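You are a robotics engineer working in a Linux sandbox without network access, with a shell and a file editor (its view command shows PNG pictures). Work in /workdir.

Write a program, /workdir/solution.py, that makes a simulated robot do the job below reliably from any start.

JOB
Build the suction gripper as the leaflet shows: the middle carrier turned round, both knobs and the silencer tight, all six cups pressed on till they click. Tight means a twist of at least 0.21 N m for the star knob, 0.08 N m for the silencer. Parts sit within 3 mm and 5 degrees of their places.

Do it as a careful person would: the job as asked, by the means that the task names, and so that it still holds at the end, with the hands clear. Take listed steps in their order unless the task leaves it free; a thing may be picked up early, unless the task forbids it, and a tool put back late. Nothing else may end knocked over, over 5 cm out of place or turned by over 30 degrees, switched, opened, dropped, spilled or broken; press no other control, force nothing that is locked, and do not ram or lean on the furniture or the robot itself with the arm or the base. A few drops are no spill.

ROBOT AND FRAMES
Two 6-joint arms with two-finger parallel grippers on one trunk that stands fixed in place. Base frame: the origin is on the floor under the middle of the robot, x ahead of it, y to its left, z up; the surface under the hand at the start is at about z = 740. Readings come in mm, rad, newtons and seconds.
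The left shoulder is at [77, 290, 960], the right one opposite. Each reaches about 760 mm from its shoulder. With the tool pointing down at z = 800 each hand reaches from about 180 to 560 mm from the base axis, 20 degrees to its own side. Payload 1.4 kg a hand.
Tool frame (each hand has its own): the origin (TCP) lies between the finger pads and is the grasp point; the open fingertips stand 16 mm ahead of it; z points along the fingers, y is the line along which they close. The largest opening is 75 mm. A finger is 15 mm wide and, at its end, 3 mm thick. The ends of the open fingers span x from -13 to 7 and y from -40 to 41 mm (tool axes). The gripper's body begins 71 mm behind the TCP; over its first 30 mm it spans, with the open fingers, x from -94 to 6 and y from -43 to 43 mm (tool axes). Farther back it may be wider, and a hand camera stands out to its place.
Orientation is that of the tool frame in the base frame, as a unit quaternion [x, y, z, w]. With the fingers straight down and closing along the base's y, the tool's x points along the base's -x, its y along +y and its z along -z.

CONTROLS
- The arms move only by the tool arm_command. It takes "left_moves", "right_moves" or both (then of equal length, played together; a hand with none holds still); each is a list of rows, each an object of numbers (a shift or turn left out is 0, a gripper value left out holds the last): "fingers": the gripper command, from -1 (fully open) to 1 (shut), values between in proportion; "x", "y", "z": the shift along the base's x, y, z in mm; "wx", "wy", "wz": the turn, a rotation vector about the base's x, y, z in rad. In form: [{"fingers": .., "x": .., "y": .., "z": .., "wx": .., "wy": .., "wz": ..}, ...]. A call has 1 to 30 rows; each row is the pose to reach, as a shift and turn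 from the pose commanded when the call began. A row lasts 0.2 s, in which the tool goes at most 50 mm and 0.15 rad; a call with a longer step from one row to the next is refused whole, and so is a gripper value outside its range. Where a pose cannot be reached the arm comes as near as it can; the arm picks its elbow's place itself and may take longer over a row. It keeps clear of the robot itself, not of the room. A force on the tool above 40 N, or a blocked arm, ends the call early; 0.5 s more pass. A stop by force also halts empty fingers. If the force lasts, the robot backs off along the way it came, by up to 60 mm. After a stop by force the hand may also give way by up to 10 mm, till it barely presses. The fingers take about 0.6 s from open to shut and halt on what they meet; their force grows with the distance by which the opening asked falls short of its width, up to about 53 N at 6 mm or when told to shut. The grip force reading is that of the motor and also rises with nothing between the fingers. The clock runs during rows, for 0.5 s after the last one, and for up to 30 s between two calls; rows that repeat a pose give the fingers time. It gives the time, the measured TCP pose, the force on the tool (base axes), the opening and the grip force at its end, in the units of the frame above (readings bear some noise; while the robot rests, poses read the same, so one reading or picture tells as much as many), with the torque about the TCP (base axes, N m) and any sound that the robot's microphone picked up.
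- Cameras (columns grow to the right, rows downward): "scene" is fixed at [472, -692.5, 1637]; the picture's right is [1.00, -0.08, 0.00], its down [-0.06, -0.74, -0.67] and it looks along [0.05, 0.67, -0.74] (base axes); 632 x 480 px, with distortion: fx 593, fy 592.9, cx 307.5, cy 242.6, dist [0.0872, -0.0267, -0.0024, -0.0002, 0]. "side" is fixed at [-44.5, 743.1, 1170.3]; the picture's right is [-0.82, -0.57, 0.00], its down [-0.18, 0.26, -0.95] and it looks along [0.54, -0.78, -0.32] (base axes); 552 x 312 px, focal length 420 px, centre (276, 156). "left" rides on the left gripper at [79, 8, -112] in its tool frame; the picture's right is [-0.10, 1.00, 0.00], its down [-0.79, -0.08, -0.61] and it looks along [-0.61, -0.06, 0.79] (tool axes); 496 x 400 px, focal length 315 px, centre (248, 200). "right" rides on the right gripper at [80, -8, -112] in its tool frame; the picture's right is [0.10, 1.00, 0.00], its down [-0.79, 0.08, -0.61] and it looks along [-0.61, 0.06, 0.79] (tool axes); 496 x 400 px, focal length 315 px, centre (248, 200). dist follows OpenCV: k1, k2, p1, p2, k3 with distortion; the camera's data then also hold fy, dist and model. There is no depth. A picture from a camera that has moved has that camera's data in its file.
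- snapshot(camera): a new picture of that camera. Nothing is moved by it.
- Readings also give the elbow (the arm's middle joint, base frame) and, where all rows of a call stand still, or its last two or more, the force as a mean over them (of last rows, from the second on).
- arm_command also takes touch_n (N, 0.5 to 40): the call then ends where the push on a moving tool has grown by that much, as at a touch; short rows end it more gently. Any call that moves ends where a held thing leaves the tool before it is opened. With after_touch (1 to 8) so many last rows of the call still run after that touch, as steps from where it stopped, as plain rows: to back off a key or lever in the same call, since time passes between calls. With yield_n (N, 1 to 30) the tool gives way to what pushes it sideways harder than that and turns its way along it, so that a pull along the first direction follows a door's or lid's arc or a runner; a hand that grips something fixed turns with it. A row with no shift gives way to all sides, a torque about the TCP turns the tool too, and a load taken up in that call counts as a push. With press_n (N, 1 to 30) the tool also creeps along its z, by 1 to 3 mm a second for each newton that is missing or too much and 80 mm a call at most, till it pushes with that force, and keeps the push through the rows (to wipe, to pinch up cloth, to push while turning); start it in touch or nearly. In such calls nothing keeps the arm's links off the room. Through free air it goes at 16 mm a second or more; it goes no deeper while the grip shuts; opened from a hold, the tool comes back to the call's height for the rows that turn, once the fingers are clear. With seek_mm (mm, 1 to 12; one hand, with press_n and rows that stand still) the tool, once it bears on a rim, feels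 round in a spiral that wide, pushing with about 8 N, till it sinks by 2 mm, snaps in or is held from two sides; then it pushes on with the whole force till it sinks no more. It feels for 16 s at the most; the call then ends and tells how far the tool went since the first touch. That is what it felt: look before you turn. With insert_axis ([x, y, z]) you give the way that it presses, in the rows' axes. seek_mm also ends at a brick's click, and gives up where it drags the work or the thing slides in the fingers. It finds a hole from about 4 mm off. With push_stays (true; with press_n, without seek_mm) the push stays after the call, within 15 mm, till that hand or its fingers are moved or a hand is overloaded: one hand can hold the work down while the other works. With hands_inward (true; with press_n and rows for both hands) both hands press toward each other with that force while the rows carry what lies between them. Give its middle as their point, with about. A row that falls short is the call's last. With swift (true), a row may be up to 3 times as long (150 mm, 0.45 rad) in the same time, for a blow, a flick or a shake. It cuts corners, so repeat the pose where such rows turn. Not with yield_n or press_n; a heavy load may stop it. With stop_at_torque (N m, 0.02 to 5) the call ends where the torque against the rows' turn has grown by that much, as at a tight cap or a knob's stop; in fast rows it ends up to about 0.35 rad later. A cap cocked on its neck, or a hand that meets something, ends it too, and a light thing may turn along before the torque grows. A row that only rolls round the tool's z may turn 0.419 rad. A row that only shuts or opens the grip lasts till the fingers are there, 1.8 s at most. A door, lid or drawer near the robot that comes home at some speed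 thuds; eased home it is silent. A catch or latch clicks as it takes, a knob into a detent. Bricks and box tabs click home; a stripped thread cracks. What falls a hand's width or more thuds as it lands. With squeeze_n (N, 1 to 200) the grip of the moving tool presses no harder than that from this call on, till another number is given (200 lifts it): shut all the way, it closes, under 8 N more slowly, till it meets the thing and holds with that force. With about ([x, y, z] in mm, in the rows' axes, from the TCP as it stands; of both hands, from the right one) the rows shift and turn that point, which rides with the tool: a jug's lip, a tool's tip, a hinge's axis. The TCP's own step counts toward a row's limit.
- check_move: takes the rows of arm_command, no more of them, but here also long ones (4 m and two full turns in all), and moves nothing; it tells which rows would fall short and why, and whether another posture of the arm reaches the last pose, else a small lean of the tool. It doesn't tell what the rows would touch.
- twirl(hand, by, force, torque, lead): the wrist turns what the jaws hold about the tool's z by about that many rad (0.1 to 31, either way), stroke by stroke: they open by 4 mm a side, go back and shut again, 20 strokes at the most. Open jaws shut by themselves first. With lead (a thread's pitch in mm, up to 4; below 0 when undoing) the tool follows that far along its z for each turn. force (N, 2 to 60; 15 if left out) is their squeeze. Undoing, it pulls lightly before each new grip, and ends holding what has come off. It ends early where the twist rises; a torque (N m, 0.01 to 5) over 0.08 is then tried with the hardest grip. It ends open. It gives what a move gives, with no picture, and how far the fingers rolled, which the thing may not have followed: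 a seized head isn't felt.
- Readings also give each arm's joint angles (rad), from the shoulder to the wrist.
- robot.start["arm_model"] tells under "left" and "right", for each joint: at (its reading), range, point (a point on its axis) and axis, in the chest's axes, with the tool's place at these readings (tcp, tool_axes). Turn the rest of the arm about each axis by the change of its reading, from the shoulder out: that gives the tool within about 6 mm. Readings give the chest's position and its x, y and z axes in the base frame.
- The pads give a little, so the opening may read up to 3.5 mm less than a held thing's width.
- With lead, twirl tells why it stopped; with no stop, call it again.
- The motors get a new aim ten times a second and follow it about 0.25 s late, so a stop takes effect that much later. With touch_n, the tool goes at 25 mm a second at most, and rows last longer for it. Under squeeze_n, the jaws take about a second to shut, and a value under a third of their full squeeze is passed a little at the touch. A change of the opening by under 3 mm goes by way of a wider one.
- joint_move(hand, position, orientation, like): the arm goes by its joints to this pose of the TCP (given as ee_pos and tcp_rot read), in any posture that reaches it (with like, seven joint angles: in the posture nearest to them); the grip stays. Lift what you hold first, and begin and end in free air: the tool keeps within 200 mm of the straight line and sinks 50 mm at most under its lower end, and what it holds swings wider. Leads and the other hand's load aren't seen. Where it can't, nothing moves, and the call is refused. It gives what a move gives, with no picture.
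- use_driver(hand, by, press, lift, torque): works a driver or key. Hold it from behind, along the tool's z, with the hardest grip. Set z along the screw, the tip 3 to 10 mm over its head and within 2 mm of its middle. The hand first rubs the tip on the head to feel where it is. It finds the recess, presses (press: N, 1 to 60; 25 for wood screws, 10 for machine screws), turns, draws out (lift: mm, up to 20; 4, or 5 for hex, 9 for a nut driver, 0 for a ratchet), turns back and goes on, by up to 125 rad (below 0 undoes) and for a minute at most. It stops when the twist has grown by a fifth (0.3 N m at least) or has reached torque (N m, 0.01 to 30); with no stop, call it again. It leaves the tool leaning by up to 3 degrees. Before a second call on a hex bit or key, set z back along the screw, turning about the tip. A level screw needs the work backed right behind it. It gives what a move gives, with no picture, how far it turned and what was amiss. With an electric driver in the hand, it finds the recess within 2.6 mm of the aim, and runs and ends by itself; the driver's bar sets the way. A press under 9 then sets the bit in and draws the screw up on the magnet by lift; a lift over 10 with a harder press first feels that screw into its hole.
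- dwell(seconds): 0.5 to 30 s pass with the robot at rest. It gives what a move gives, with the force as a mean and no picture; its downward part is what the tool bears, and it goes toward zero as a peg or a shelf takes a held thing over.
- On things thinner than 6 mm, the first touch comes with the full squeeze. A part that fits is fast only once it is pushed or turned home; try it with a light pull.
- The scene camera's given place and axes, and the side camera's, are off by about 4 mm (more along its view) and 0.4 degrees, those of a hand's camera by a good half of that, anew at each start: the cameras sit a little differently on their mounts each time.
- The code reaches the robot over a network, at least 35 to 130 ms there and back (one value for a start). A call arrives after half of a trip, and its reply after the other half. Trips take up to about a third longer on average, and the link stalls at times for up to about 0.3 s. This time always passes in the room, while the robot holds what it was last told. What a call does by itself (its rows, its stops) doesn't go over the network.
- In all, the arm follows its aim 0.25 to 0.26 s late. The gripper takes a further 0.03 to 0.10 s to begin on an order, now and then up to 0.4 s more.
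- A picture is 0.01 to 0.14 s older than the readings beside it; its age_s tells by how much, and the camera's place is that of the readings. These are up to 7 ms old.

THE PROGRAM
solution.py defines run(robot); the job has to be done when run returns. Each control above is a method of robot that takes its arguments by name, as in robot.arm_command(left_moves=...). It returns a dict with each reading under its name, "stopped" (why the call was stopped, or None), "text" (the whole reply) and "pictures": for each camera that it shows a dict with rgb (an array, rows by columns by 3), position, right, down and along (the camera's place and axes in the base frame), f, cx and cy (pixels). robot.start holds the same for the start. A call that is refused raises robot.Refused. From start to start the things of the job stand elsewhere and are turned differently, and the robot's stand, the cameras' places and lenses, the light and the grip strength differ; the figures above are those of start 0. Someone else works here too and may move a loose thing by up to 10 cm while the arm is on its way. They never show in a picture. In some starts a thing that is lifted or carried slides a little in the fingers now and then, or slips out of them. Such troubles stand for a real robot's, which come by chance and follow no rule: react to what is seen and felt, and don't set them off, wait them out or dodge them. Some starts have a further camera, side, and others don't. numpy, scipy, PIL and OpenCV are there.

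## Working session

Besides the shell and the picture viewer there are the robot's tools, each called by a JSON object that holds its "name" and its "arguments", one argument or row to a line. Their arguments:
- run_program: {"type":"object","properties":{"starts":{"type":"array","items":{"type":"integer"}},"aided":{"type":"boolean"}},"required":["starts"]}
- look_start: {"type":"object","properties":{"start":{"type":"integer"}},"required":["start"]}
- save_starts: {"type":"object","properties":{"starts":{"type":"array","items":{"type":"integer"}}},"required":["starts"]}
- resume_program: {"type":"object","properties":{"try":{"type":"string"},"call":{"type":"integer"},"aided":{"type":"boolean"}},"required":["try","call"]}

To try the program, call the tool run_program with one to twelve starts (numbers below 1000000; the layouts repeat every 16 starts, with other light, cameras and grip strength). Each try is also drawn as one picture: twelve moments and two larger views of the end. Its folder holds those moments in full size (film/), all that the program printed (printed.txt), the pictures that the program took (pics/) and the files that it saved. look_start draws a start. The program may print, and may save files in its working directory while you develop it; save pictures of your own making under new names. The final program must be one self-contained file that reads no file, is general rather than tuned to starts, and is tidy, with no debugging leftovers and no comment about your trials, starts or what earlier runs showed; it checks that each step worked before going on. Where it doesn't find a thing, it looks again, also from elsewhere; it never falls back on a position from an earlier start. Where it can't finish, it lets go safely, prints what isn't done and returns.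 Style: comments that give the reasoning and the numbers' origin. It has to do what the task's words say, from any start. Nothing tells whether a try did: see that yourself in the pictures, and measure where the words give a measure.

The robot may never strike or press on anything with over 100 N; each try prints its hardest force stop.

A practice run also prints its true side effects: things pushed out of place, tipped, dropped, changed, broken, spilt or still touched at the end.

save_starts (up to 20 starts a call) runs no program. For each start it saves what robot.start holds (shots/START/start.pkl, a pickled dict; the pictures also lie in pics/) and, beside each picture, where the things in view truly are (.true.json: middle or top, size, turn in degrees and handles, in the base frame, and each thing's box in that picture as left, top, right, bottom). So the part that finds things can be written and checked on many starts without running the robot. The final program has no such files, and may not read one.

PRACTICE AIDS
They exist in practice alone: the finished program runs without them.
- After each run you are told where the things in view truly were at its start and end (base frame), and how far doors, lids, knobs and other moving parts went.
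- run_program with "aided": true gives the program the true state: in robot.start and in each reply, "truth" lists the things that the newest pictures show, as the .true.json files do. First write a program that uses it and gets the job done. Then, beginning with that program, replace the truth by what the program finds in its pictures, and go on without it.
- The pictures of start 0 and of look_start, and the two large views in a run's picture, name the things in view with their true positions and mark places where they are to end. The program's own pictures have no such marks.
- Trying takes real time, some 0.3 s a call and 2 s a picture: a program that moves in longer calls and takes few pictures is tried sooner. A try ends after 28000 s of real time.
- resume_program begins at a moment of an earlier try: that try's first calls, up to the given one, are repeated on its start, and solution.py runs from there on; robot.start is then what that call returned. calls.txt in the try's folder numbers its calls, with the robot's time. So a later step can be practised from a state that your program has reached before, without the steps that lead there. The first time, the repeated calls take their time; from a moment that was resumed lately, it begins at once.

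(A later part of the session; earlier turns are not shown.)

```bash
cd /workdir; cat src/m4_arm.py src/m5_bench.py
```

```text
# ---------------------------------------------------------------- arms

class Setback(Exception):
    """A step has not worked out. Whoever catches this looks again and has another go."""


class Linkage:
    """An arm's kinematics in closed form: swing, shoulder, elbow, wrist pitch, wrist tilt, roll.

    The angles count from an upright, straight arm; lengths and limits come from the robot's own model.
    """

    def __init__(self, start, side):
        model, used = start['arm_model'][side], [0, 1, 3, 4, 5, 6]      # the model's third joint is a dummy
        point = np.array(model['point'])[used] + start['chest position']
        axis = np.array(model['axis'])[used]
        tool = from_axes(model['tool_axes'], np.add(model['tcp'], start['chest position']))
        wrist = point[4] + axis[4] * ((point[5] - point[4]) @ axis[4])
        self.foot = np.r_[point[0, :2], point[1, 2]]
        self.out = norm(point[1] - self.foot)
        self.upper, self.fore, self.drop = norm(np.diff(np.vstack([point[1:4], wrist]), axis=0))
        self.wrist = apply(inv(tool), wrist)
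        self.home = self.ik(tool)
        sense = np.sign((self.jacobian(self.home)[3:].T * axis).sum(1))
        leeway = (np.array(model['range']) - np.array(model['at'])[:, None])[used]
        self.limits = np.sort(self.home[:, None] + sense[:, None] * leeway, axis=1).T

    def fk(self, q):
        pitch = np.cumsum(q[1:4])
        length = np.array([self.upper, self.fore, -self.drop])
        R = rot(2, q[0]) @ rot(1, pitch[2]) @ rot(0, q[4]) @ rot(2, q[5]) @ DOWN
        wrist = self.foot + rot(2, q[0]) @ [self.out + length @ np.sin(pitch), 0, length @ np.cos(pitch)]
        return frame(R, wrist - R @ self.wrist)

    def ik(self, T):
        """Joint angles with the elbow up; out of reach, the elbow comes out as 0."""
        x, y, z = apply(T, self.wrist) - self.foot
        swing = np.arctan2(y, x)
        R = rot(2, -swing) @ T[:3, :3] @ DOWN
        pitch, tilt, roll = np.arctan2(R[0, 2], R[2, 2]), -np.arcsin(R[1, 2]), np.arctan2(R[1, 0], R[1, 1])
        r, h = np.hypot(x, y) - self.out + self.drop * np.sin(pitch), z + self.drop * np.cos(pitch)
        c = (r * r + h * h - self.upper ** 2 - self.fore ** 2) / (2 * self.upper * self.fore)
        elbow = np.arccos(min(max(c, -1), 1))
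        shoulder = np.arctan2(r, h) - np.arctan2(self.fore * np.sin(elbow), self.upper + self.fore * np.cos(elbow))
        return np.array([swing, shoulder, elbow, pitch - shoulder - elbow, tilt, roll])

    def jacobian(self, q):
        T = self.fk(q)
        return np.array([gap(self.fk(q + d), T) for d in np.eye(6) * 1e-5]).T * 1e5


class Arm:
    """One arm with its camera. Poses are true ones, as far as the calibration knows; q is what the motors read."""
    # Measured on the robot: how far each joint trails its aim when it moves, and how hard it pulls (N mm per rad).
    FRICTION = np.array([3.5, 18, 11, 11, 8, 7]) * 1e-3
    STIFFNESS = np.array([80, 80, 80, 10, 10, 10]) * 1e3
    SLACK = np.array([.5, 1.5, .8, 1., 1.5, 3]) * 1e-3      # a joint is left alone for less: about 0.3 mm sideways

    def __init__(self, robot, side):
        self.robot, self.side, self.links = robot, side, Linkage(robot.start, side)
        self.error = np.zeros(9)        # what the six joints' readings lack, and a shift of the whole arm
        self.sightings, self.mount = [], MOUNT[side]
        self.load = None        # the thing in the fingers
        self.gripped = self.hold = None     # its pose in the tool frame: as it was gripped, and as it was last seen
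        self.parked = self.clicked = False
        self.read(robot.start)
        self.aim = self.q       # where the motors are aimed, less the sag

    def read(self, reply):
        self.reply, self.opening = reply, reply[self.side + '_gripper_width']
        R = Rotation.from_quat(reply[self.side + '_tcp_rot']).as_matrix()
        self.q = self.links.ik(frame(R, reply[self.side + '_ee_pos']))
        self.clicked |= any(sound in reply.get('text', '') for sound in ('snap', 'click'))

    def pose(self, q=None, error=None):
        error = self.error if error is None else error
        return moved(self.links.fk((self.q if q is None else q) + error[:6]), error[6:])

    def joints(self, T):
        return self.links.ik(moved(T, -self.error[6:])) - self.error[:6]

    def outward(self, point):
        """The heading from the shoulder to a point."""
        return np.arctan2(*(point - self.links.foot - self.error[6:])[1::-1])

    def strain(self, T):
        """0 for an easy pose, growing as the elbow straightens or a joint nears its stop; infinite out of reach."""
        q = self.joints(T)
        elbow = min(q[2], q[2] + self.error[2])
        room = min((q - self.links.limits[0]).min(), (self.links.limits[1] - q).min()) - abs(self.error[5])
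        if elbow < .4 or room < .04:        # a straighter arm takes seconds to come to rest
            return np.inf
        return 10 * max(0, .7 - elbow) + 10 * max(0, .2 - room)

    # -------- seeing

    def look(self):
        picture = self.robot.snapshot(camera=self.side)['pictures'][self.side]
        return View(picture, self.pose() @ self.mount, [(gripper(self.opening)[0], self.pose())])

    def find_mount(self):
        """Where the camera really sits, from the outline of the open fingers."""
        view = self.look()
        view.pose, view.cover = MOUNT[self.side], []
        fingers = Shape(wires=[(FINGER_RIM + [0, self.opening / 2, 0]) * [1, s, 1] for s in (-1, 1)])
        guesses = [frame(p=view.pose[:3, 2] * d) for d in (-5, -2.5, 0, 2.5, 5)]
        fit = view.search(fingers, guesses, 7., trust(3, .15), slack=1, prior=np.eye(4))
        note('mount', view, [(fingers, fit)], gap=gap(fit.pose, np.eye(4)))  #dev
        if fit.share > .4:
            self.mount = inv(fit.pose) @ MOUNT[self.side]

    def learn(self, fit, true_pose):
        """Refits the arm's errors to all sightings of the base so far."""
        spread = np.linalg.inv(fit.information + trust(50, 20)) + np.linalg.inv(trust(.7, .25))     # the gears have play
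        self.sightings.append((self.q, inv(self.pose()) @ fit.pose, np.linalg.cholesky(np.linalg.inv(spread)).T))
        # The joints' zeros are off by up to some degrees, but so that the hand is about right at the home pose.
        at_home = self.links.jacobian(self.links.home * [0, 1, 1, 1, 1, 1])[:3]

        def misses(error):
            seen = [weight @ gap(self.pose(q, error) @ seen, true_pose) for q, seen, weight in self.sightings]
            return np.concatenate(seen + [error[:6] / [.01, .02, .02, .07, .04, .04], (error[6:] + at_home @ error[:6]) / 12])

        for _ in range(4):
            miss = misses(self.error)
            J = np.array([misses(self.error + d) - miss for d in np.eye(9) * 1e-5]).T * 1e5
            self.error = self.error - np.linalg.lstsq(J, miss, rcond=None)[0]
        note('learn', side=self.side, error=self.error * np.r_[[1e3] * 6, 1, 1, 1], miss=(misses(self.error) ** 2).sum())  #dev

    # -------- moving

    def play(self, aims, opening=None, **options):
        """Sends the joint aims, one row each, and more rows where a step would be too long for one."""
        rows = [self.aim]
        for aim in aims:
            step = gap(self.links.fk(aim), self.links.fk(rows[-1]))
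            n = int(max(norm(step[:3]) / 45, norm(step[3:]) / .14)) + 1
            rows += list(np.linspace(rows[-1], aim, n + 1)[1:])
        self.parked = False
        for first in range(1, len(rows), 30):
            start = self.links.fk(self.aim)
            moves = [dict(zip(('x', 'y', 'z', 'wx', 'wy', 'wz'), gap(self.links.fk(q), start).tolist()))
                     for q in rows[first:first + 30]]
            if opening is not None:
                moves[0]['fingers'] = float(np.clip(1 - opening / 37.5, -1, 1))
            self.read(self.robot.arm_command(**{self.side + '_moves': moves}, **options))
            self.aim = self.q if self.reply['stopped'] else rows[first:first + 30][-1]
            note('play', side=self.side, aim=self.aim, q=self.q, quiet=True)  #dev
            if self.reply['stopped']:
                raise Setback('the %s arm was stopped: %s' % (self.side, self.reply['stopped']))

    def leading(self, path):
        """Aims for the path's joint angles, each joint aimed ahead by as much as it trails; and where they end."""
        at, aims = self.q, []
        aim = np.clip(self.aim, at - self.FRICTION, at + self.FRICTION)
        for q in path:
            moves = abs(q - at) > self.SLACK
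            aim = np.where(moves, q + self.FRICTION * np.sign(q - at), aim)
            at = np.where(moves, q, at)
            aims.append(aim)
        return aims, at

    def follow(self, path, rest=1, free=True, **options):
        """Goes through the joint angles of the path. In free air, what it ends short by mends the reckoning."""
        aims, end = self.leading(path)
        self.play(aims + aims[-1:] * (rest + 3 * (end[2] < .55)), **options)
        note('follow', side=self.side, at=end, q=self.q, free=free, n=len(path), path=np.array(path), quiet=True)  #dev
        if free:
            short = end - self.q
            self.aim = self.aim - short + np.clip(short, -.012, .012) / 2       # small misses are half chance

    def line(self, T, step, start=None):
        """Joint angles along the straight way to T, up to `step` mm apart and closer toward the ends."""
        start = self.pose() if start is None else start
        way = gap(T, start)
        return [self.joints(nudge(start, s * way)) for s in eased(max(norm(way[:3]), 300 * norm(way[3:])) / step)]

    def go(self, T, step=10., **options):
        self.follow(self.line(T, step), **options)

    def settle(self, T, tolerance):
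        """Goes to T again, twice at most, while the hand rests farther off than the tolerance."""
        for _ in range(2):
            if norm(gap(self.pose(), T)[:3]) > tolerance:
                self.go(T)

    def arc_to(self, T, point):
        """The turns of the shoulder and the three wrist joints that bring a point of the tool to its place at T."""
        J, here = self.links.jacobian(self.q + self.error[:6]), self.pose()
        J[:3] += np.cross(J[3:].T, here[:3, :3] @ point).T
        step = np.zeros(6)
        step[[1, 3, 4, 5]] = np.linalg.solve(J[np.ix_([0, 1, 2, 5], [1, 3, 4, 5])],
                                             np.r_[apply(T, point) - apply(here, point), gap(T, here)[5]])
        return step

    def trim(self, T, point, roll):
        """Lines the tool up so that the shoulder alone will take it to T.

        With all joints at work the hand lands 1 to 2 mm off, since they jerk each other out of their friction.
        The light wrist joints alone place it to about 0.4 mm.
        """
        way = np.zeros(6)
        for _ in range(8):
            step = self.arc_to(T, point)
            note('trim', step=step * 1e3, lag=(self.aim - self.q) * 1e3, quiet=True)  #dev
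            moves = abs(step) > [1, 1, 1, .0018, .0022, .005 if roll else 1]
            if not moves.any():
                break
            again = self.aim + step + .1 * self.FRICTION * way
            afresh = self.q + step + .7 * self.FRICTION * np.sign(step)
            aim = np.where(moves, np.where(np.sign(step) == way, again, afresh), self.aim)
            way = np.where(moves, np.sign(step), way)
            self.play([(self.aim + aim) / 2, aim])

    def dip(self, T, point, beyond):
        """Lowers the tool by the shoulder alone to T and so many mm beyond."""
        lever = norm(self.pose()[:2, 3] - self.links.foot[:2])
        turn = self.arc_to(T, point)[1] + beyond / lever
        still = self.q + np.clip(self.aim - self.q, -self.FRICTION / 3, self.FRICTION / 3)      # or they would be jerked along
        aims = [np.r_[still[0], self.q[1] + self.FRICTION[1] + s * turn, still[2:]] for s in eased(turn * lever / 2.5)]
        self.play([np.r_[still[0], self.aim[1], still[2:]]] + aims + aims[-1:])

    def giving(self, q, point):
        """How far each joint gives way per newton with which a point of the tool bears down."""
        J = self.links.jacobian(q + self.error[:6])
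        return -(J[2] + np.cross(J[3:].T, self.pose(q)[:3, :3] @ point)[:, 2]) / self.STIFFNESS

    def bear(self, T, point, force):
        """Bears straight down toward T. A plain aim below T would bend the soft wrist and push sideways too."""
        q = self.joints(T)
        give = force * self.giving(q, point)
        aim = q + give + self.FRICTION * np.clip((q + give - self.q) / self.FRICTION, -1, 1)
        rows = 4 + int(norm(gap(self.links.fk(aim), self.links.fk(self.aim))[:3]) / 6)
        self.play(list(np.linspace(self.aim, aim, rows + 1)[1:]) + [aim])

    def twist(self, T, axis, start, end, push=0.):
        """Turns the tool, as T turned about the vertical through a point, and gives the clockwise twist in N m."""
        path = [self.joints(turned(T, axis, a)) for a in np.linspace(start, end, int(abs(end - start) / .11) + 2)[1:]]
        foot = apply(inv(T), axis)
        aims = [aim + push * self.giving(q, foot) for aim, q in zip(self.leading(path)[0], path)]
        self.play(aims + aims[-1:])
        return self.reply[self.side + '_ft_torque'][2]

    def relax(self):
        """Takes all pressure off the hand."""
        self.play([(self.aim + self.q) / 2, self.q])

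    def open(self, opening):
        self.play([self.aim], opening)

    def grip(self, kind, force=200):
        """Shuts the fingers; 200 N means as hard as they can. The pads give, so the reading falls short of the width."""
        self.play([self.aim], 0, squeeze_n=force)
        note('grip', width=self.opening, force=self.reply[self.side + '_finger_force'], quiet=force < 200)  #dev
        if not self.holds(kind):
            raise Setback('the fingers have missed the %s' % kind.name)

    def holds(self, kind):
        return kind.width - 7 < self.opening < kind.width + 3


def eased(steps):
    """Shares of a way, from just after 0 to 1, that start and end at half the mean speed."""
    s = np.linspace(0, 1, int(1.3 * steps) + 2)[1:]
    return .5 * s + .25 * (1 - np.cos(np.pi * s))


# ---------------------------------------------------------------- the bench, and ways to take a thing from it

PADS = np.array([0, 0, 8.])     # the middle of the finger pads in the tool frame
HOVER, CLOSE = 70., 22.         # how far back from a grasp the hand stops to look


def backed(T, distance):
    return moved(T, -distance * T[:3, 2])


class Thing:
    def __init__(self, kind, pose):
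        self.kind, self.shape, self.pose = kind, kind.shape, pose
        self.state = 'loose'    # or 'held', 'mounted', or 'joined' once it counts as a piece of the base's shape


class Grasp:
    """The tool's pose in a part's frame: while the fingers close, and once the part has settled against the pads."""

    def __init__(self, kind, heading, lean, side=0., along=0.):
        self.heading, self.lean, self.side, self.along = heading, lean, side, along
        # Only a bar that is held 25 mm short of its middle shows its near hole to the camera.
        point = rot(2, heading) @ [along - 25 * (kind is BARS), 0, kind.grip]
        # A round part has no front, and the pads turn a star till each meets two lobes: it is held as at heading 0.
        self.closing, self.holding = (frame(R, point - R @ PADS)
                                      for R in (hand(heading, lean, side), hand(0 if kind.round else heading, lean)))
        # A lean near 20 degrees sets the wedge-shaped fingers upright and keeps the camera high.
        self.cost = ((lean / DEG - 20) / 20) ** 2 + (side / DEG / 7) ** 2 + abs(along) / 8


def grasps(kind):
    headings = np.arange(0, 360, 10 if kind is KNOBS else 20 if kind.round else 180) * DEG
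    leans = np.arange(-30, 50, 5) * DEG
    sides = np.array([0, -10, 10, -20, 20] if kind.round else [0, -7, 7, -14, 14, -21, 21, -28, 28]) * DEG
    alongs = {BARS: [0, -20, 25, -45, 50, 75, 95], CARRIERS: [0, -12, 12]}.get(kind, [0])
    return sorted((Grasp(kind, *way) for way in itertools.product(headings, leans, sides, alongs)), key=lambda g: g.cost)


class Bench:
    """What stands where, and how much room that leaves the hand."""

    def __init__(self):
        self.base, self.leaflet, self.assembly, self.things = None, None, BASE, []

    def loose(self, kind=None):
        return [t for t in self.things if t.state == 'loose' and kind in (None, t.kind)]

    def lacks(self, kind):
        return sum(t.kind is kind for t in self.things) < kind.count

    def join(self, slot):
        shape = FITTED_BAR if slot.kind is BARS else slot.kind.shape
        self.assembly, slot.thing.state = joined((self.assembly, np.eye(4)), (shape, slot.pose)), 'joined'

    def solids(self, but=None, states=('loose', 'mounted')):
        return [(self.assembly, self.base)] + [(t.shape, t.pose) for t in self.things if t.state in states and t is not but]

    def points(self, but=None):
        solids = self.solids(but) + [(BOARD_PIECE, t.pose) for t in self.loose() if t.pose[2, 3] > TABLE + 6]
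        return np.vstack([apply(T, shape.skin()[0]) for shape, T in solids])

    def hidden(self, thing, pose, camera):
        """The share of a thing at this pose that other things hide from a camera."""
        X = apply(pose, thing.shape.skin()[0][::7])
        return np.any([shape.hides(apply(inv(T), camera[:3, 3]), apply(inv(T), X), 2.) for shape, T in self.solids(thing)], 0).mean()

    def room(self, T, opening, points, most, load=None, hold=None):
        """The least distance, up to `most`, from hand and load to the points, the leaflet and, fingers apart, the mat."""
        hull = gripper(opening)[1]
        most = min(most, apply(T, hull.corners[hull.corners[:, 2] < -20])[:, 2].min() - TABLE)
        for shape, U in [(hull, T)] + ([(load.shape, T @ hold)] if load else []):
            most = shape.distance(apply(inv(U), points), most)
            if self.leaflet is not None:
                most = LEAFLET.distance(apply(inv(self.leaflet) @ U, shape.corners), most)
        return most

    def crowding(self, T, kind, points, upright=False):
        """The cost of a grasp pose's nearness to other things, on the way in too; infinite under 2 mm."""
        way_in = [moved(T, UP * d) if upright else backed(T, d) for d in (0, 15, 35, HOVER)]
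        room = 12.
        for U in way_in:
            room = self.room(U, kind.opening, points, room)
            if room < 2:
                return np.inf
        return (12 - room) ** 2 / 12

    def way(self, arm, T):
        """Joint angles that take the arm to T: up, over and down, no higher than is needed for 20 mm of room."""
        points, here = self.points(), arm.pose()
        for level in (0, 860, 890, 920, 950, 980):
            rise, fall = (self.raised(arm, U, level) for U in (here, T))
            a, b = arm.joints(rise), arm.joints(fall)
            over = [a + s * (b - a) for s in eased(max(abs(b - a) / [.08, .08, .1, .13, .13, .14]))]
            poses = [arm.pose(q) for q in np.linspace(a, b, 3 * len(over))]
            low = min(U[2, 3] for U in poses) < TABLE + 60
            if not low and all(self.room(U, arm.opening, points, 20, arm.load, arm.hold) >= 20 for U in poses):
                break
        return ((arm.line(rise, 30) if rise is not here else []) + over
                + (arm.line(T, 25, fall) if fall is not T else []))

    @staticmethod
    def raised(arm, T, level):
        """T lifted to the level, and drawn in toward the shoulder as far as the arm's reach demands."""
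        if level < T[2, 3] + 5:
            return T
        inward = -rot(2, arm.outward(T[:3, 3]))[:, 0]
        lifted = (moved(T, UP * (level - T[2, 3]) + inward * d) for d in range(0, 200, 10))
        return next((U for U in lifted if arm.strain(U) < np.inf), T)
```

```bash
cd /workdir; cat src/m6_plan.py src/m7_work.py
```

```text
# ---------------------------------------------------------------- places in the assembly, and plans to fill them

class Slot:
    """A part's place in the base's frame.

    rise:   how far above it the part first meets its pin, stud or stem
    thread: how far above it the part comes to rest before it is turned
    twist:  what counts as tight, in N m
    """

    def __init__(self, name, kind, pose, rise, thread=0., twist=0.):
        self.name, self.kind, self.pose, self.rise, self.thread, self.twist = name, kind, pose, rise, thread, twist
        self.thing = None


def leaflet_slots():
    """The leaflet's steps in their order. The tall stems point to the ejector, but for the middle carrier's."""
    rows = [('right', -SLOT, 1), ('middle', 0, -1), ('left', SLOT, 1)]
    on_bar = CARRIER_TOP + BAR_TOP
    return (
        [Slot(name + ' carrier', CARRIERS, flat(0, y, 0, 0 if way > 0 else np.pi), PIN_TOP) for name, y, way in rows]
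        + [Slot('clamp bar', BARS, flat(0, 0, CARRIER_TOP, np.pi / 2), STUD_TOP - CARRIER_TOP)]
        + [Slot(name + ' knob', KNOBS, flat(0, y, on_bar), STUD_TOP - on_bar, 7.2, .21)
           for name, y in (('right', -STUD), ('left', STUD))]
        + [Slot('silencer', SILENCERS, flat(NIPPLE, 0, 0), NIPPLE_TOP, 3.8, .08)]
        + [Slot(name + ' large cup', LARGE_CUPS, flat(-way * STEM, y, 26), 7.) for name, y, way in rows[::-1]]
        + [Slot(name + ' small cup', SMALL_CUPS, flat(way * STEM, y, 44), 7.) for name, y, way in rows[::-1]])


def cheapest(offers, surcharge):
    """The best (cost, choice) of the offers. The surcharge is slow to work out, so it is asked only while it can matter."""
    best = np.inf, None
    for cost, choice in sorted(offers, key=lambda offer: offer[0]):
        if cost >= best[0]:
            break
        cost += surcharge(*choice)
        if cost < best[0]:
            best = cost, choice
    return best


class Planner:
    """Chooses arm, grasp and, where no one grasp serves both ends, a free spot on the mat to change the grip."""
    DETOUR = 4.5    # what putting a thing down and taking it again counts, in the units of the grasps' costs
    SPOTS = list(itertools.product(range(330, 500, 40), range(-360, 401, 40)))

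    def __init__(self, bench, arms):
        self.bench, self.arms, self.grasps = bench, arms, {kind: grasps(kind) for kind in KINDS}
        self.tried = []     # arm and tool pose of each grasp that has come to nothing for the slot at hand

    @staticmethod
    def reaching(arm, T):
        """The cost of taking or leaving a part with the tool at T, as far as the arm's reach goes."""
        cost = arm.strain(T)
        return cost if cost == np.inf else cost + (arm.strain(backed(T, HOVER)) + arm.strain(moved(T, UP * 25))) / 2

    def peering(self, arm, thing, pose, T):
        """The cost of how much of a thing is hidden at the two looks on the way in to T."""
        return sum(weight * self.bench.hidden(thing, pose, backed(T, distance) @ arm.mount)
                   for distance, weight in ((HOVER, 6), (CLOSE, 20)))

    def sweep(self, arm, T, axis, kind, points):
        """How far the hand can turn about a screw's axis from T, clockwise (below 0) and back."""
        ends = []
        for step in (-5 * DEG, 5 * DEG):
            angle = 0.
            while abs(angle) < 89 * DEG:
                U = turned(T, axis, angle + step)
                if arm.strain(U) > 2 or self.bench.room(U, kind.opening, points, 6) < 6:
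                    break
                angle += step
            ends.append(angle)
        return ends

    def ending(self, arm, slot, hold, points):
        """The cost of fitting a part that is held so, and the part's best pose in the base's frame."""
        base, kind = self.bench.base, slot.kind
        axis = apply(base, slot.pose[:3, 3])
        if kind is BARS and (inv(hold) @ np.r_[PADS, 1])[0] * np.cos(heading_of(inv(hold))) > -12:
            return np.inf, None     # neither hole would show
        points = points[points[:, 2] > axis[2] + 1.5]       # the fingers stay above what the part sits on
        if kind.round:
            straight = arm.outward(axis) - heading_of(base @ slot.pose @ inv(hold))
            # Seen from the side, with a lean beyond 25 degrees, a knob's distance is misjudged by up to 2 mm.
            flat_view = (kind is KNOBS) * (max(0, np.arccos(-hold[2, 2]) / DEG - 25) / 7) ** 2
            turns = [(straight + a * DEG, abs(a) / 20 + flat_view) for a in (0, -20, 20, -40, 40)]
        else:
            turns = [(a, 0) for a in np.arange(0, 6, kind.period)]
        offers = []
        for turn, cost in turns:
            goal = slot.pose @ flat(0, 0, 0, turn)
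            T = base @ goal @ inv(hold)
            offers.append((cost + arm.strain(T) + arm.strain(moved(T, UP * (slot.rise + 12))), (goal, T)))
        cost, choice = cheapest(offers, lambda goal, T: self.bench.crowding(T, kind, points, upright=True))
        if choice and slot.twist:
            first_turn = -self.sweep(arm, choice[1], axis, kind, points)[0]
            cost += max(0, 30 - first_turn / DEG) / 8
        return cost, choice and choice[0]

    def around(self, slot):
        """The points that can be in the way of fingers at a mounted part."""
        points = self.bench.points(slot.thing)
        return points[points[:, 2] > PLATE + slot.pose[2, 3] + 1.5]

    def screwing(self, slot):
        """(arm, grasp, least heading, greatest heading) for the longest strokes on a part that is on its thread."""
        kind, axis = slot.kind, slot.thing.pose[:3, 3]
        points, offers = self.around(slot), []
        for arm, lean in itertools.product(self.arms, range(10, 50, 5)):
            grasp, outward = Grasp(kind, 0, lean * DEG), arm.outward(axis)
            T = flat(*apply(self.bench.base, slot.pose[:3, 3]), outward) @ grasp.holding
            if self.reaching(arm, T) + self.bench.crowding(T, kind, points) < np.inf:
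                lo, hi = self.sweep(arm, T, axis, kind, points)
                stroke = (hi - lo + .01) // kind.period * kind.period if kind.period else hi - lo
                if stroke > 15 * DEG:
                    offers.append((20 / stroke + grasp.cost, (arm, grasp, outward + lo, outward + hi)))
        if not offers:
            raise Setback('neither hand can turn the %s' % slot.name)
        return min(offers, key=lambda offer: offer[0])[1]

    def plan(self, slot, things):
        """(arm, thing, grasp, spot) or None. A spot is where the thing has to be put down first."""
        kind, endings = slot.kind, {}
        points = {thing: self.bench.points(thing) for thing in things + [None]}

        def ending(arm, grasp):
            if kind.round and grasp.side:       # it may hang askew between two points of its rim
                return np.inf
            key = (arm, grasp.lean) if kind.round else (arm, grasp.lean, grasp.heading, grasp.along)
            if key not in endings:
                endings[key] = self.ending(arm, slot, inv(grasp.holding), points[None])[0]
            return endings[key]

        def crowding(arm, thing, grasp):
            T = thing.pose @ grasp.closing
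            cost = self.bench.crowding(T, kind, points[thing])
            cost += sum(2 * np.exp(-(norm(gap(T, U)[3:]) / .4) ** 2) for other, U in self.tried if other is arm)
            return cost if cost == np.inf else cost + self.peering(arm, thing, thing.pose, T)

        offers = [(grasp.cost + self.reaching(arm, thing.pose @ grasp.closing), (arm, thing, grasp))
                  for arm, thing, grasp in itertools.product(self.arms, things, self.grasps[kind])]
        offers = [offer for offer in offers if offer[0] < np.inf]
        direct = cheapest([(cost + ending(way[0], way[2]), way) for cost, way in offers], crowding)
        takings = [cheapest([offer for offer in offers if offer[1][0] is arm], crowding) for arm in self.arms]
        finals = sorted(((g.cost + ending(arm, g), (arm, g)) for g in self.grasps[kind] for arm in self.arms
                         if not (g.side or g.along or kind.round and g.heading)), key=lambda offer: offer[0])[:6]
        note('plan', direct=direct[0], take=[t[0] for t in takings], final=finals[0][0])  #dev
        relay = None
        if direct[0] > min(cost for cost, _ in takings) + finals[0][0] + self.DETOUR:
            relay = self.relay(kind, [taking for taking in takings if taking[1]], finals, points)
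        return relay or (direct[1] and direct[1] + (None,))

    def spots(self, arm, kind, held, near):
        """(cost, spot) for all ways to leave a part with the tool at `held` in its frame, best close to a point."""
        for x, y in self.SPOTS:
            outward = arm.outward(np.array([x, y, 0])) - heading_of(held)
            for turn in np.arange(-180, 180, 45 if kind.round else 15) * DEG:
                spot = flat(x, y, TABLE, outward + turn)
                cost = self.reaching(arm, spot @ held) + abs(turn) * kind.round + norm(near[:2] - (x, y)) / 200
                if cost < np.inf:
                    yield cost, spot

    def relay(self, kind, takings, finals, points):
        """The first leg of the cheapest way over a free spot, from which a final grasp can take the thing."""
        def crowding(arm, thing, grasp, spot, other, retake):
            cost = self.squeezing_in(kind, spot, [spot @ grasp.holding, retake], points[thing])
            return cost if cost == np.inf else cost + self.peering(other, thing, spot, retake)

        offers = []
        for first, (arm, thing, grasp) in takings:
            for (cost, spot), (more, (other, final)) in itertools.product(
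                    self.spots(arm, kind, grasp.holding, thing.pose[:3, 3]), finals):
                retake = (flat(*spot[:3, 3], other.outward(spot[:3, 3])) if kind.round else spot) @ final.holding
                offers.append((first + cost + more + self.reaching(other, retake), (arm, thing, grasp, spot, other, retake)))
        choice = cheapest(offers, crowding)[1]
        return choice and choice[:4]

    def squeezing_in(self, kind, spot, tools, points):
        """The cost of a spot's nearness to other things, and of that of the tool poses that go with it."""
        return (20 * (30 - kind.shape.distance(apply(inv(spot), points), 30))
                + sum(self.bench.crowding(T, kind, points) for T in tools))

    def refuge(self, arm):
        """A free spot nearby for the load as it is held."""
        kind, held, points = arm.load.kind, inv(arm.hold), self.bench.points()
        held = flat(0, 0, 0, -heading_of(held) * kind.round) @ held
        offers = [(cost, (spot,)) for cost, spot in self.spots(arm, kind, held, arm.pose()[:3, 3])]
        choice = cheapest(offers, lambda spot: self.squeezing_in(kind, spot, [spot @ held], points))[1]
        if not choice:
            raise Setback('there is no room to put the %s down' % kind.name)
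        return choice[0]


# ---------------------------------------------------------------- looking round, taking and leaving

class Workplace:
    """The two arms at the bench. Only one of them works at a time."""

    def __init__(self, robot):
        self.robot, self.bench = robot, Bench()
        self.arms = [Arm(robot, side) for side in ('left', 'right')]
        self.planner = Planner(self.bench, self.arms)

    # -------- getting about

    def park(self, arm):
        """Takes the arm to its own side, clear of the other arm's work and of the scene camera's view."""
        if not arm.parked:
            T = flat(250, 450 if arm.side == 'left' else -450, 980) @ frame(DOWN)
            if self.bench.base is not None:
                arm.follow(self.bench.way(arm, T))
            else:
                arm.read(self.robot.joint_move(hand=arm.side, position=T[:3, 3].tolist(), orientation=[0, 1, 0, 0]))
                arm.aim = arm.links.ik(T)
            arm.parked = True

    def travel(self, arm, T, opening=None):
        for other in self.arms:
            if other is not arm:
                self.park(other)
        arm.follow(self.bench.way(arm, T), rest=2, opening=opening)

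    # -------- seeing

    def scene(self):
        for arm in self.arms:
            self.park(arm)
        return View(self.robot.snapshot(camera='scene')['pictures']['scene'])

    def find_base(self):
        """The base is bolted on within both arms' reach, about square to the robot; all else is measured from it."""
        view = self.scene()
        guesses = [flat(500, 0, PLATE, yaw * DEG) for yaw in range(-12, 13, 4)]
        fit = view.search(BASE, guesses, 130., trust((80, 80, .01), (.01, .01, 10)))
        note('base', view, [(BASE, fit)])  #dev
        if fit.share < .45:
            raise Setback('the base was not found')
        self.bench.base = fit.pose
        guesses = [flat(730, y, TABLE, yaw * DEG) for y in (-20, 140) for yaw in range(-24, 25, 3)]
        fit = view.search(LEAFLET, guesses, 130., trust((80, 80, .01), (.01, 2, 10)))
        note('leaflet', view, [(LEAFLET, fit)], at=fit.pose[:3, 3], yaw=yaw_of(fit.pose) / DEG)  #dev
        self.bench.leaflet = fit.pose if fit.share > .5 else None
        self.survey(view, .01)

    def calibrate(self, arm):
        """Looks at the base from several postures, the first from high up, as the readings may be 30 mm off."""
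        arm.find_mount()
        middle = self.bench.base[:3, 3]
        for k, (back, lean, roll, distance) in enumerate([(30, 25, 0, 140), (0, 30, 70, 110), (0, 30, -70, 110),
                                                          (0, 45, 0, 110), (70, 12, 0, 110)]):
            heading = arm.outward(middle)
            T = backed(frame(hand(heading, lean * DEG) @ rot(2, roll * DEG), middle - back * rot(2, heading)[:, 0]), distance)
            if arm.strain(T) == np.inf:
                note('calibrate skipped', k=k)  #dev
                continue
            self.travel(arm, T)
            view, first = arm.look(), not arm.sightings
            guesses = [nudge(self.bench.base, np.r_[0, 0, dz, 0, 0, a * DEG])
                       for dz in ((-20, 0, 20) if first else (0,)) for a in ((-4, 0, 4) if k < 3 else (0,))]
            fit = view.search(BASE, guesses, 70. if first else 25., trust(20, 4), slack=5 if first else 3, prior=self.bench.base)
            note('calibrate', view, [(BASE, fit)], gap=gap(fit.pose, self.bench.base))  #dev
            if fit.share > .5:
                arm.learn(fit, self.bench.base)
        if len(arm.sightings) < 3:
            raise Setback('the %s camera does not make out the base' % arm.side)

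    def survey(self, view, z_error):
        """Notes where the picture shows loose parts. A part in a new place stands in for one that it does not show."""
        for kind in KINDS:
            unseen, strangers = self.bench.loose(kind), []
            if not unseen and not self.bench.lacks(kind):
                continue
            fits = detect(view, kind, self.bench.solids(states=('mounted',)), z_error)
            note('survey ' + kind.name, view, [(kind.shape, f) for f in fits])  #dev
            for fit in fits:
                same = [t for t in unseen if norm(t.pose[:3, 3] - fit.pose[:3, 3]) < 15]
                if same:
                    same[0].pose = fit.pose
                    unseen.remove(same[0])
                else:
                    strangers.append(fit)
            for fit in strangers:
                if self.bench.lacks(kind):
                    self.bench.things.append(Thing(kind, fit.pose))
                elif unseen:
                    thing = min(unseen, key=lambda t: norm(t.pose[:3, 3] - fit.pose[:3, 3]))
                    thing.pose = fit.pose
                    unseen.remove(thing)

    def hunt(self, kind):
        """Looks with the hand cameras, on both sides of the base, till no part of this kind is unaccounted for."""
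        arms = self.arms if kind in (BARS, CARRIERS) else self.arms[::-1]
        for arm, (x, y) in itertools.product(arms, [(440, 190), (540, 190), (440, 330), (370, 20)]):
            if self.bench.lacks(kind):
                at = np.array([x, y if arm.side == 'left' else -y, TABLE])
                self.travel(arm, backed(frame(hand(arm.outward(at), 15 * DEG), at), 190), 75)
                self.survey(arm.look(), 1.5)

    def sight(self, arm, thing, either_way):
        """Looks at a loose thing from close by and mends its pose. From afar a carrier's two ends look much alike."""
        view, kind, others = arm.look(), thing.kind, self.bench.solids(thing)
        turns = [0] if not kind.period else [-20, 0, 20] if kind.round else [-8, -4, 0, 4, 8]
        fits = []
        for flip in (0, 180) if either_way else (0,):
            guesses = [flat(*thing.pose[:3, 3], yaw_of(thing.pose) + (a + flip) * DEG) for a in turns]
            fit = view.search(kind.shape, guesses, 12., trust((8, 8, 2), (.4, .4, 15)), others, slack=2)
            fits.append(judged(view, kind.shape, fit, others))
        fit = max(fits, key=lambda f: f.score)
        note('sight', view, [(kind.shape, f) for f in sorted(fits, key=lambda f: -f.score)], gap=gap(fit.pose, thing.pose))  #dev
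        if fit.score < .3:
            self.bench.things.remove(thing)
            raise Setback('the %s is not where it was' % kind.name)
        thing.pose = fit.pose

    def in_hand(self, arm, view, slant=0.):
        """Mends the pose of the load in the fingers. It can only have slid along the pads and turned between them,
        or, if they came at a slant, have stayed as it stood.

        One picture tells a small part's tilt badly, so the tilt at the grip stands unless another fits clearly better.
        """
        kind, tool = arm.load.kind, arm.pose()
        if not arm.holds(kind):
            raise Setback('the %s has slipped out of the fingers' % kind.name)
        T, across = tool @ arm.hold, tool[:3, 1]
        ahead = np.cross(across, T[:3, 2]) / norm(np.cross(across, T[:3, 2]))
        axes = np.c_[ahead, across, np.cross(ahead, across)]
        pads = frame(axes, apply(tool, PADS))
        spins, spin = ([-20, 0, 20], 20) if kind is KNOBS else ([0], 1)

        def search(turns, reach, information, prior):
            guesses = [pads @ frame(R) @ inv(pads) @ T @ flat(0, 0, 0, a * DEG) for R in turns for a in spins]
            return judged(view, kind.shape, view.search(kind.shape, guesses, reach, information, slack=1, prior=prior), ())

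        firm = search([np.eye(3)], 4., trust((2, .4, 2), (.7, .7, spin), axes), tool @ arm.gripped)
        turns = [rot(1, a * DEG) for a in (0, -6, 6, -14, 14)] + [rot(0, -a) for a in (slant / 2, slant) if a]
        slid = search(turns, 10., trust((5, .4, 5), (1 + abs(slant) / DEG, 8, spin), axes), T)
        fit = slid if slid.merit > 1.1 * firm.merit else firm
        note('in hand', view, [(kind.shape, fit), (kind.shape, firm if fit is slid else slid)], slid=fit is slid, gap=gap(fit.pose, T))  #dev
        if fit.score < .2:
            raise Setback('the %s is not made out in the fingers' % kind.name)
        arm.hold = inv(tool) @ fit.pose
        if fit is slid:
            arm.gripped = arm.hold

    def sight_base(self, arm, view):
        """The base's pose as this arm sees it now: what the calibration leaves over is in it."""
        shape, base, others = self.bench.assembly, self.bench.base, self.bench.solids(states=('mounted',))[1:]
        if arm.load:
            others.append((arm.load.shape, arm.pose() @ arm.hold))
        fit = view.search(shape, [base], 6., trust(3, .5), others, slack=1)
        if fit.share < .62:     # a right fit mostly has more
            guesses = [moved(base, d * view.pose[:3, 2]) for d in (-5, 0, 5)]
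            fit = max(fit, view.search(shape, guesses, 15., trust(5, .7), others, prior=base), key=lambda f: f.merit)
        note('base', view, [(shape, fit)], gap=gap(fit.pose, base))  #dev
        if fit.share < .35:
            raise Setback('the base is not seen well')
        return fit.pose

    # -------- taking and leaving

    def pick(self, arm, thing, grasp):
        """Takes the thing, unless a closer look shows that this grasp will not do."""
        kind, T = thing.kind, thing.pose @ grasp.closing
        self.travel(arm, backed(T, HOVER), kind.opening)
        either_way = kind is CARRIERS
        for distance in (CLOSE, 0):
            before, planned = thing.pose, T
            if either_way and not distance or self.bench.hidden(thing, before, arm.pose() @ arm.mount) < .4:
                self.sight(arm, thing, either_way)
                either_way = False
            T = moved(T, thing.pose[:3, 3] - before[:3, 3]) if kind.round else thing.pose @ grasp.closing
            if (norm(gap(T, planned)[3:]) > 20 * DEG
                    or arm.strain(T) + self.bench.crowding(T, kind, self.bench.points(thing)) == np.inf):
                return False
            arm.go(backed(T, distance))
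        arm.settle(T, 2.5)
        # The pads centre and square the part; only the hand's miss in their own plane stays in the hold.
        miss = inv(T) @ arm.pose()
        note('taking', miss=gap(arm.pose(), T))  #dev
        arm.grip(kind)
        arm.load, thing.state = thing, 'held'
        arm.hold = arm.gripped = inv(grasp.holding @ frame(rot(1, np.arcsin(miss[0, 2])), miss[:3, 3] * [1, 0, 1]))
        arm.go(moved(arm.pose(), UP * 25), step=6.)
        self.in_hand(arm, arm.look(), grasp.side)
        return True

    def let_go(self, arm, kind):
        """Opens the fingers and draws them back. With any pressure left, the hand would dip as it opens."""
        arm.relax()
        arm.open(kind.opening)
        arm.load = None
        arm.go(backed(arm.pose(), 45), step=8.)

    def put_down(self, arm, spot):
        thing = arm.load
        if thing.kind.round:
            spot = spot @ flat(0, 0, 0, -heading_of(inv(arm.hold)))
        self.travel(arm, moved(spot @ inv(arm.hold), UP * 25))
        self.in_hand(arm, arm.look())
        arm.go(moved(spot @ inv(arm.hold), -UP * 4), step=5., free=False)
        note('down', miss=gap(arm.pose() @ arm.hold, spot))  #dev
        left = arm.pose() @ arm.hold
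        thing.pose, thing.state = flat(*left[:2, 3], TABLE, yaw_of(left)), 'loose'
        self.let_go(arm, thing.kind)

    def fetch(self, slot):
        """Gets a part for the slot into a hand that can fit it."""
        if not self.bench.loose(slot.kind):
            self.hunt(slot.kind)
        for _ in range(6):
            plan = self.planner.plan(slot, self.bench.loose(slot.kind))
            if not plan:
                raise Setback('no %s is seen within reach' % slot.kind.name)
            arm, thing, grasp, spot = plan
            note('plan', side=arm.side, at=thing.pose[:2, 3], lean=grasp.lean / DEG, tilt=np.arcsin(grasp.closing[2, 1]) / DEG, along=grasp.along, spot=spot is not None and spot[:2, 3])  #dev
            self.planner.tried.append((arm, thing.pose @ grasp.closing))
            if self.pick(arm, thing, grasp):
                if spot is None:
                    return arm
                self.put_down(arm, spot)
                self.planner.tried.pop()
        raise Setback('the %s cannot be brought into a good grip' % slot.kind.name)
```

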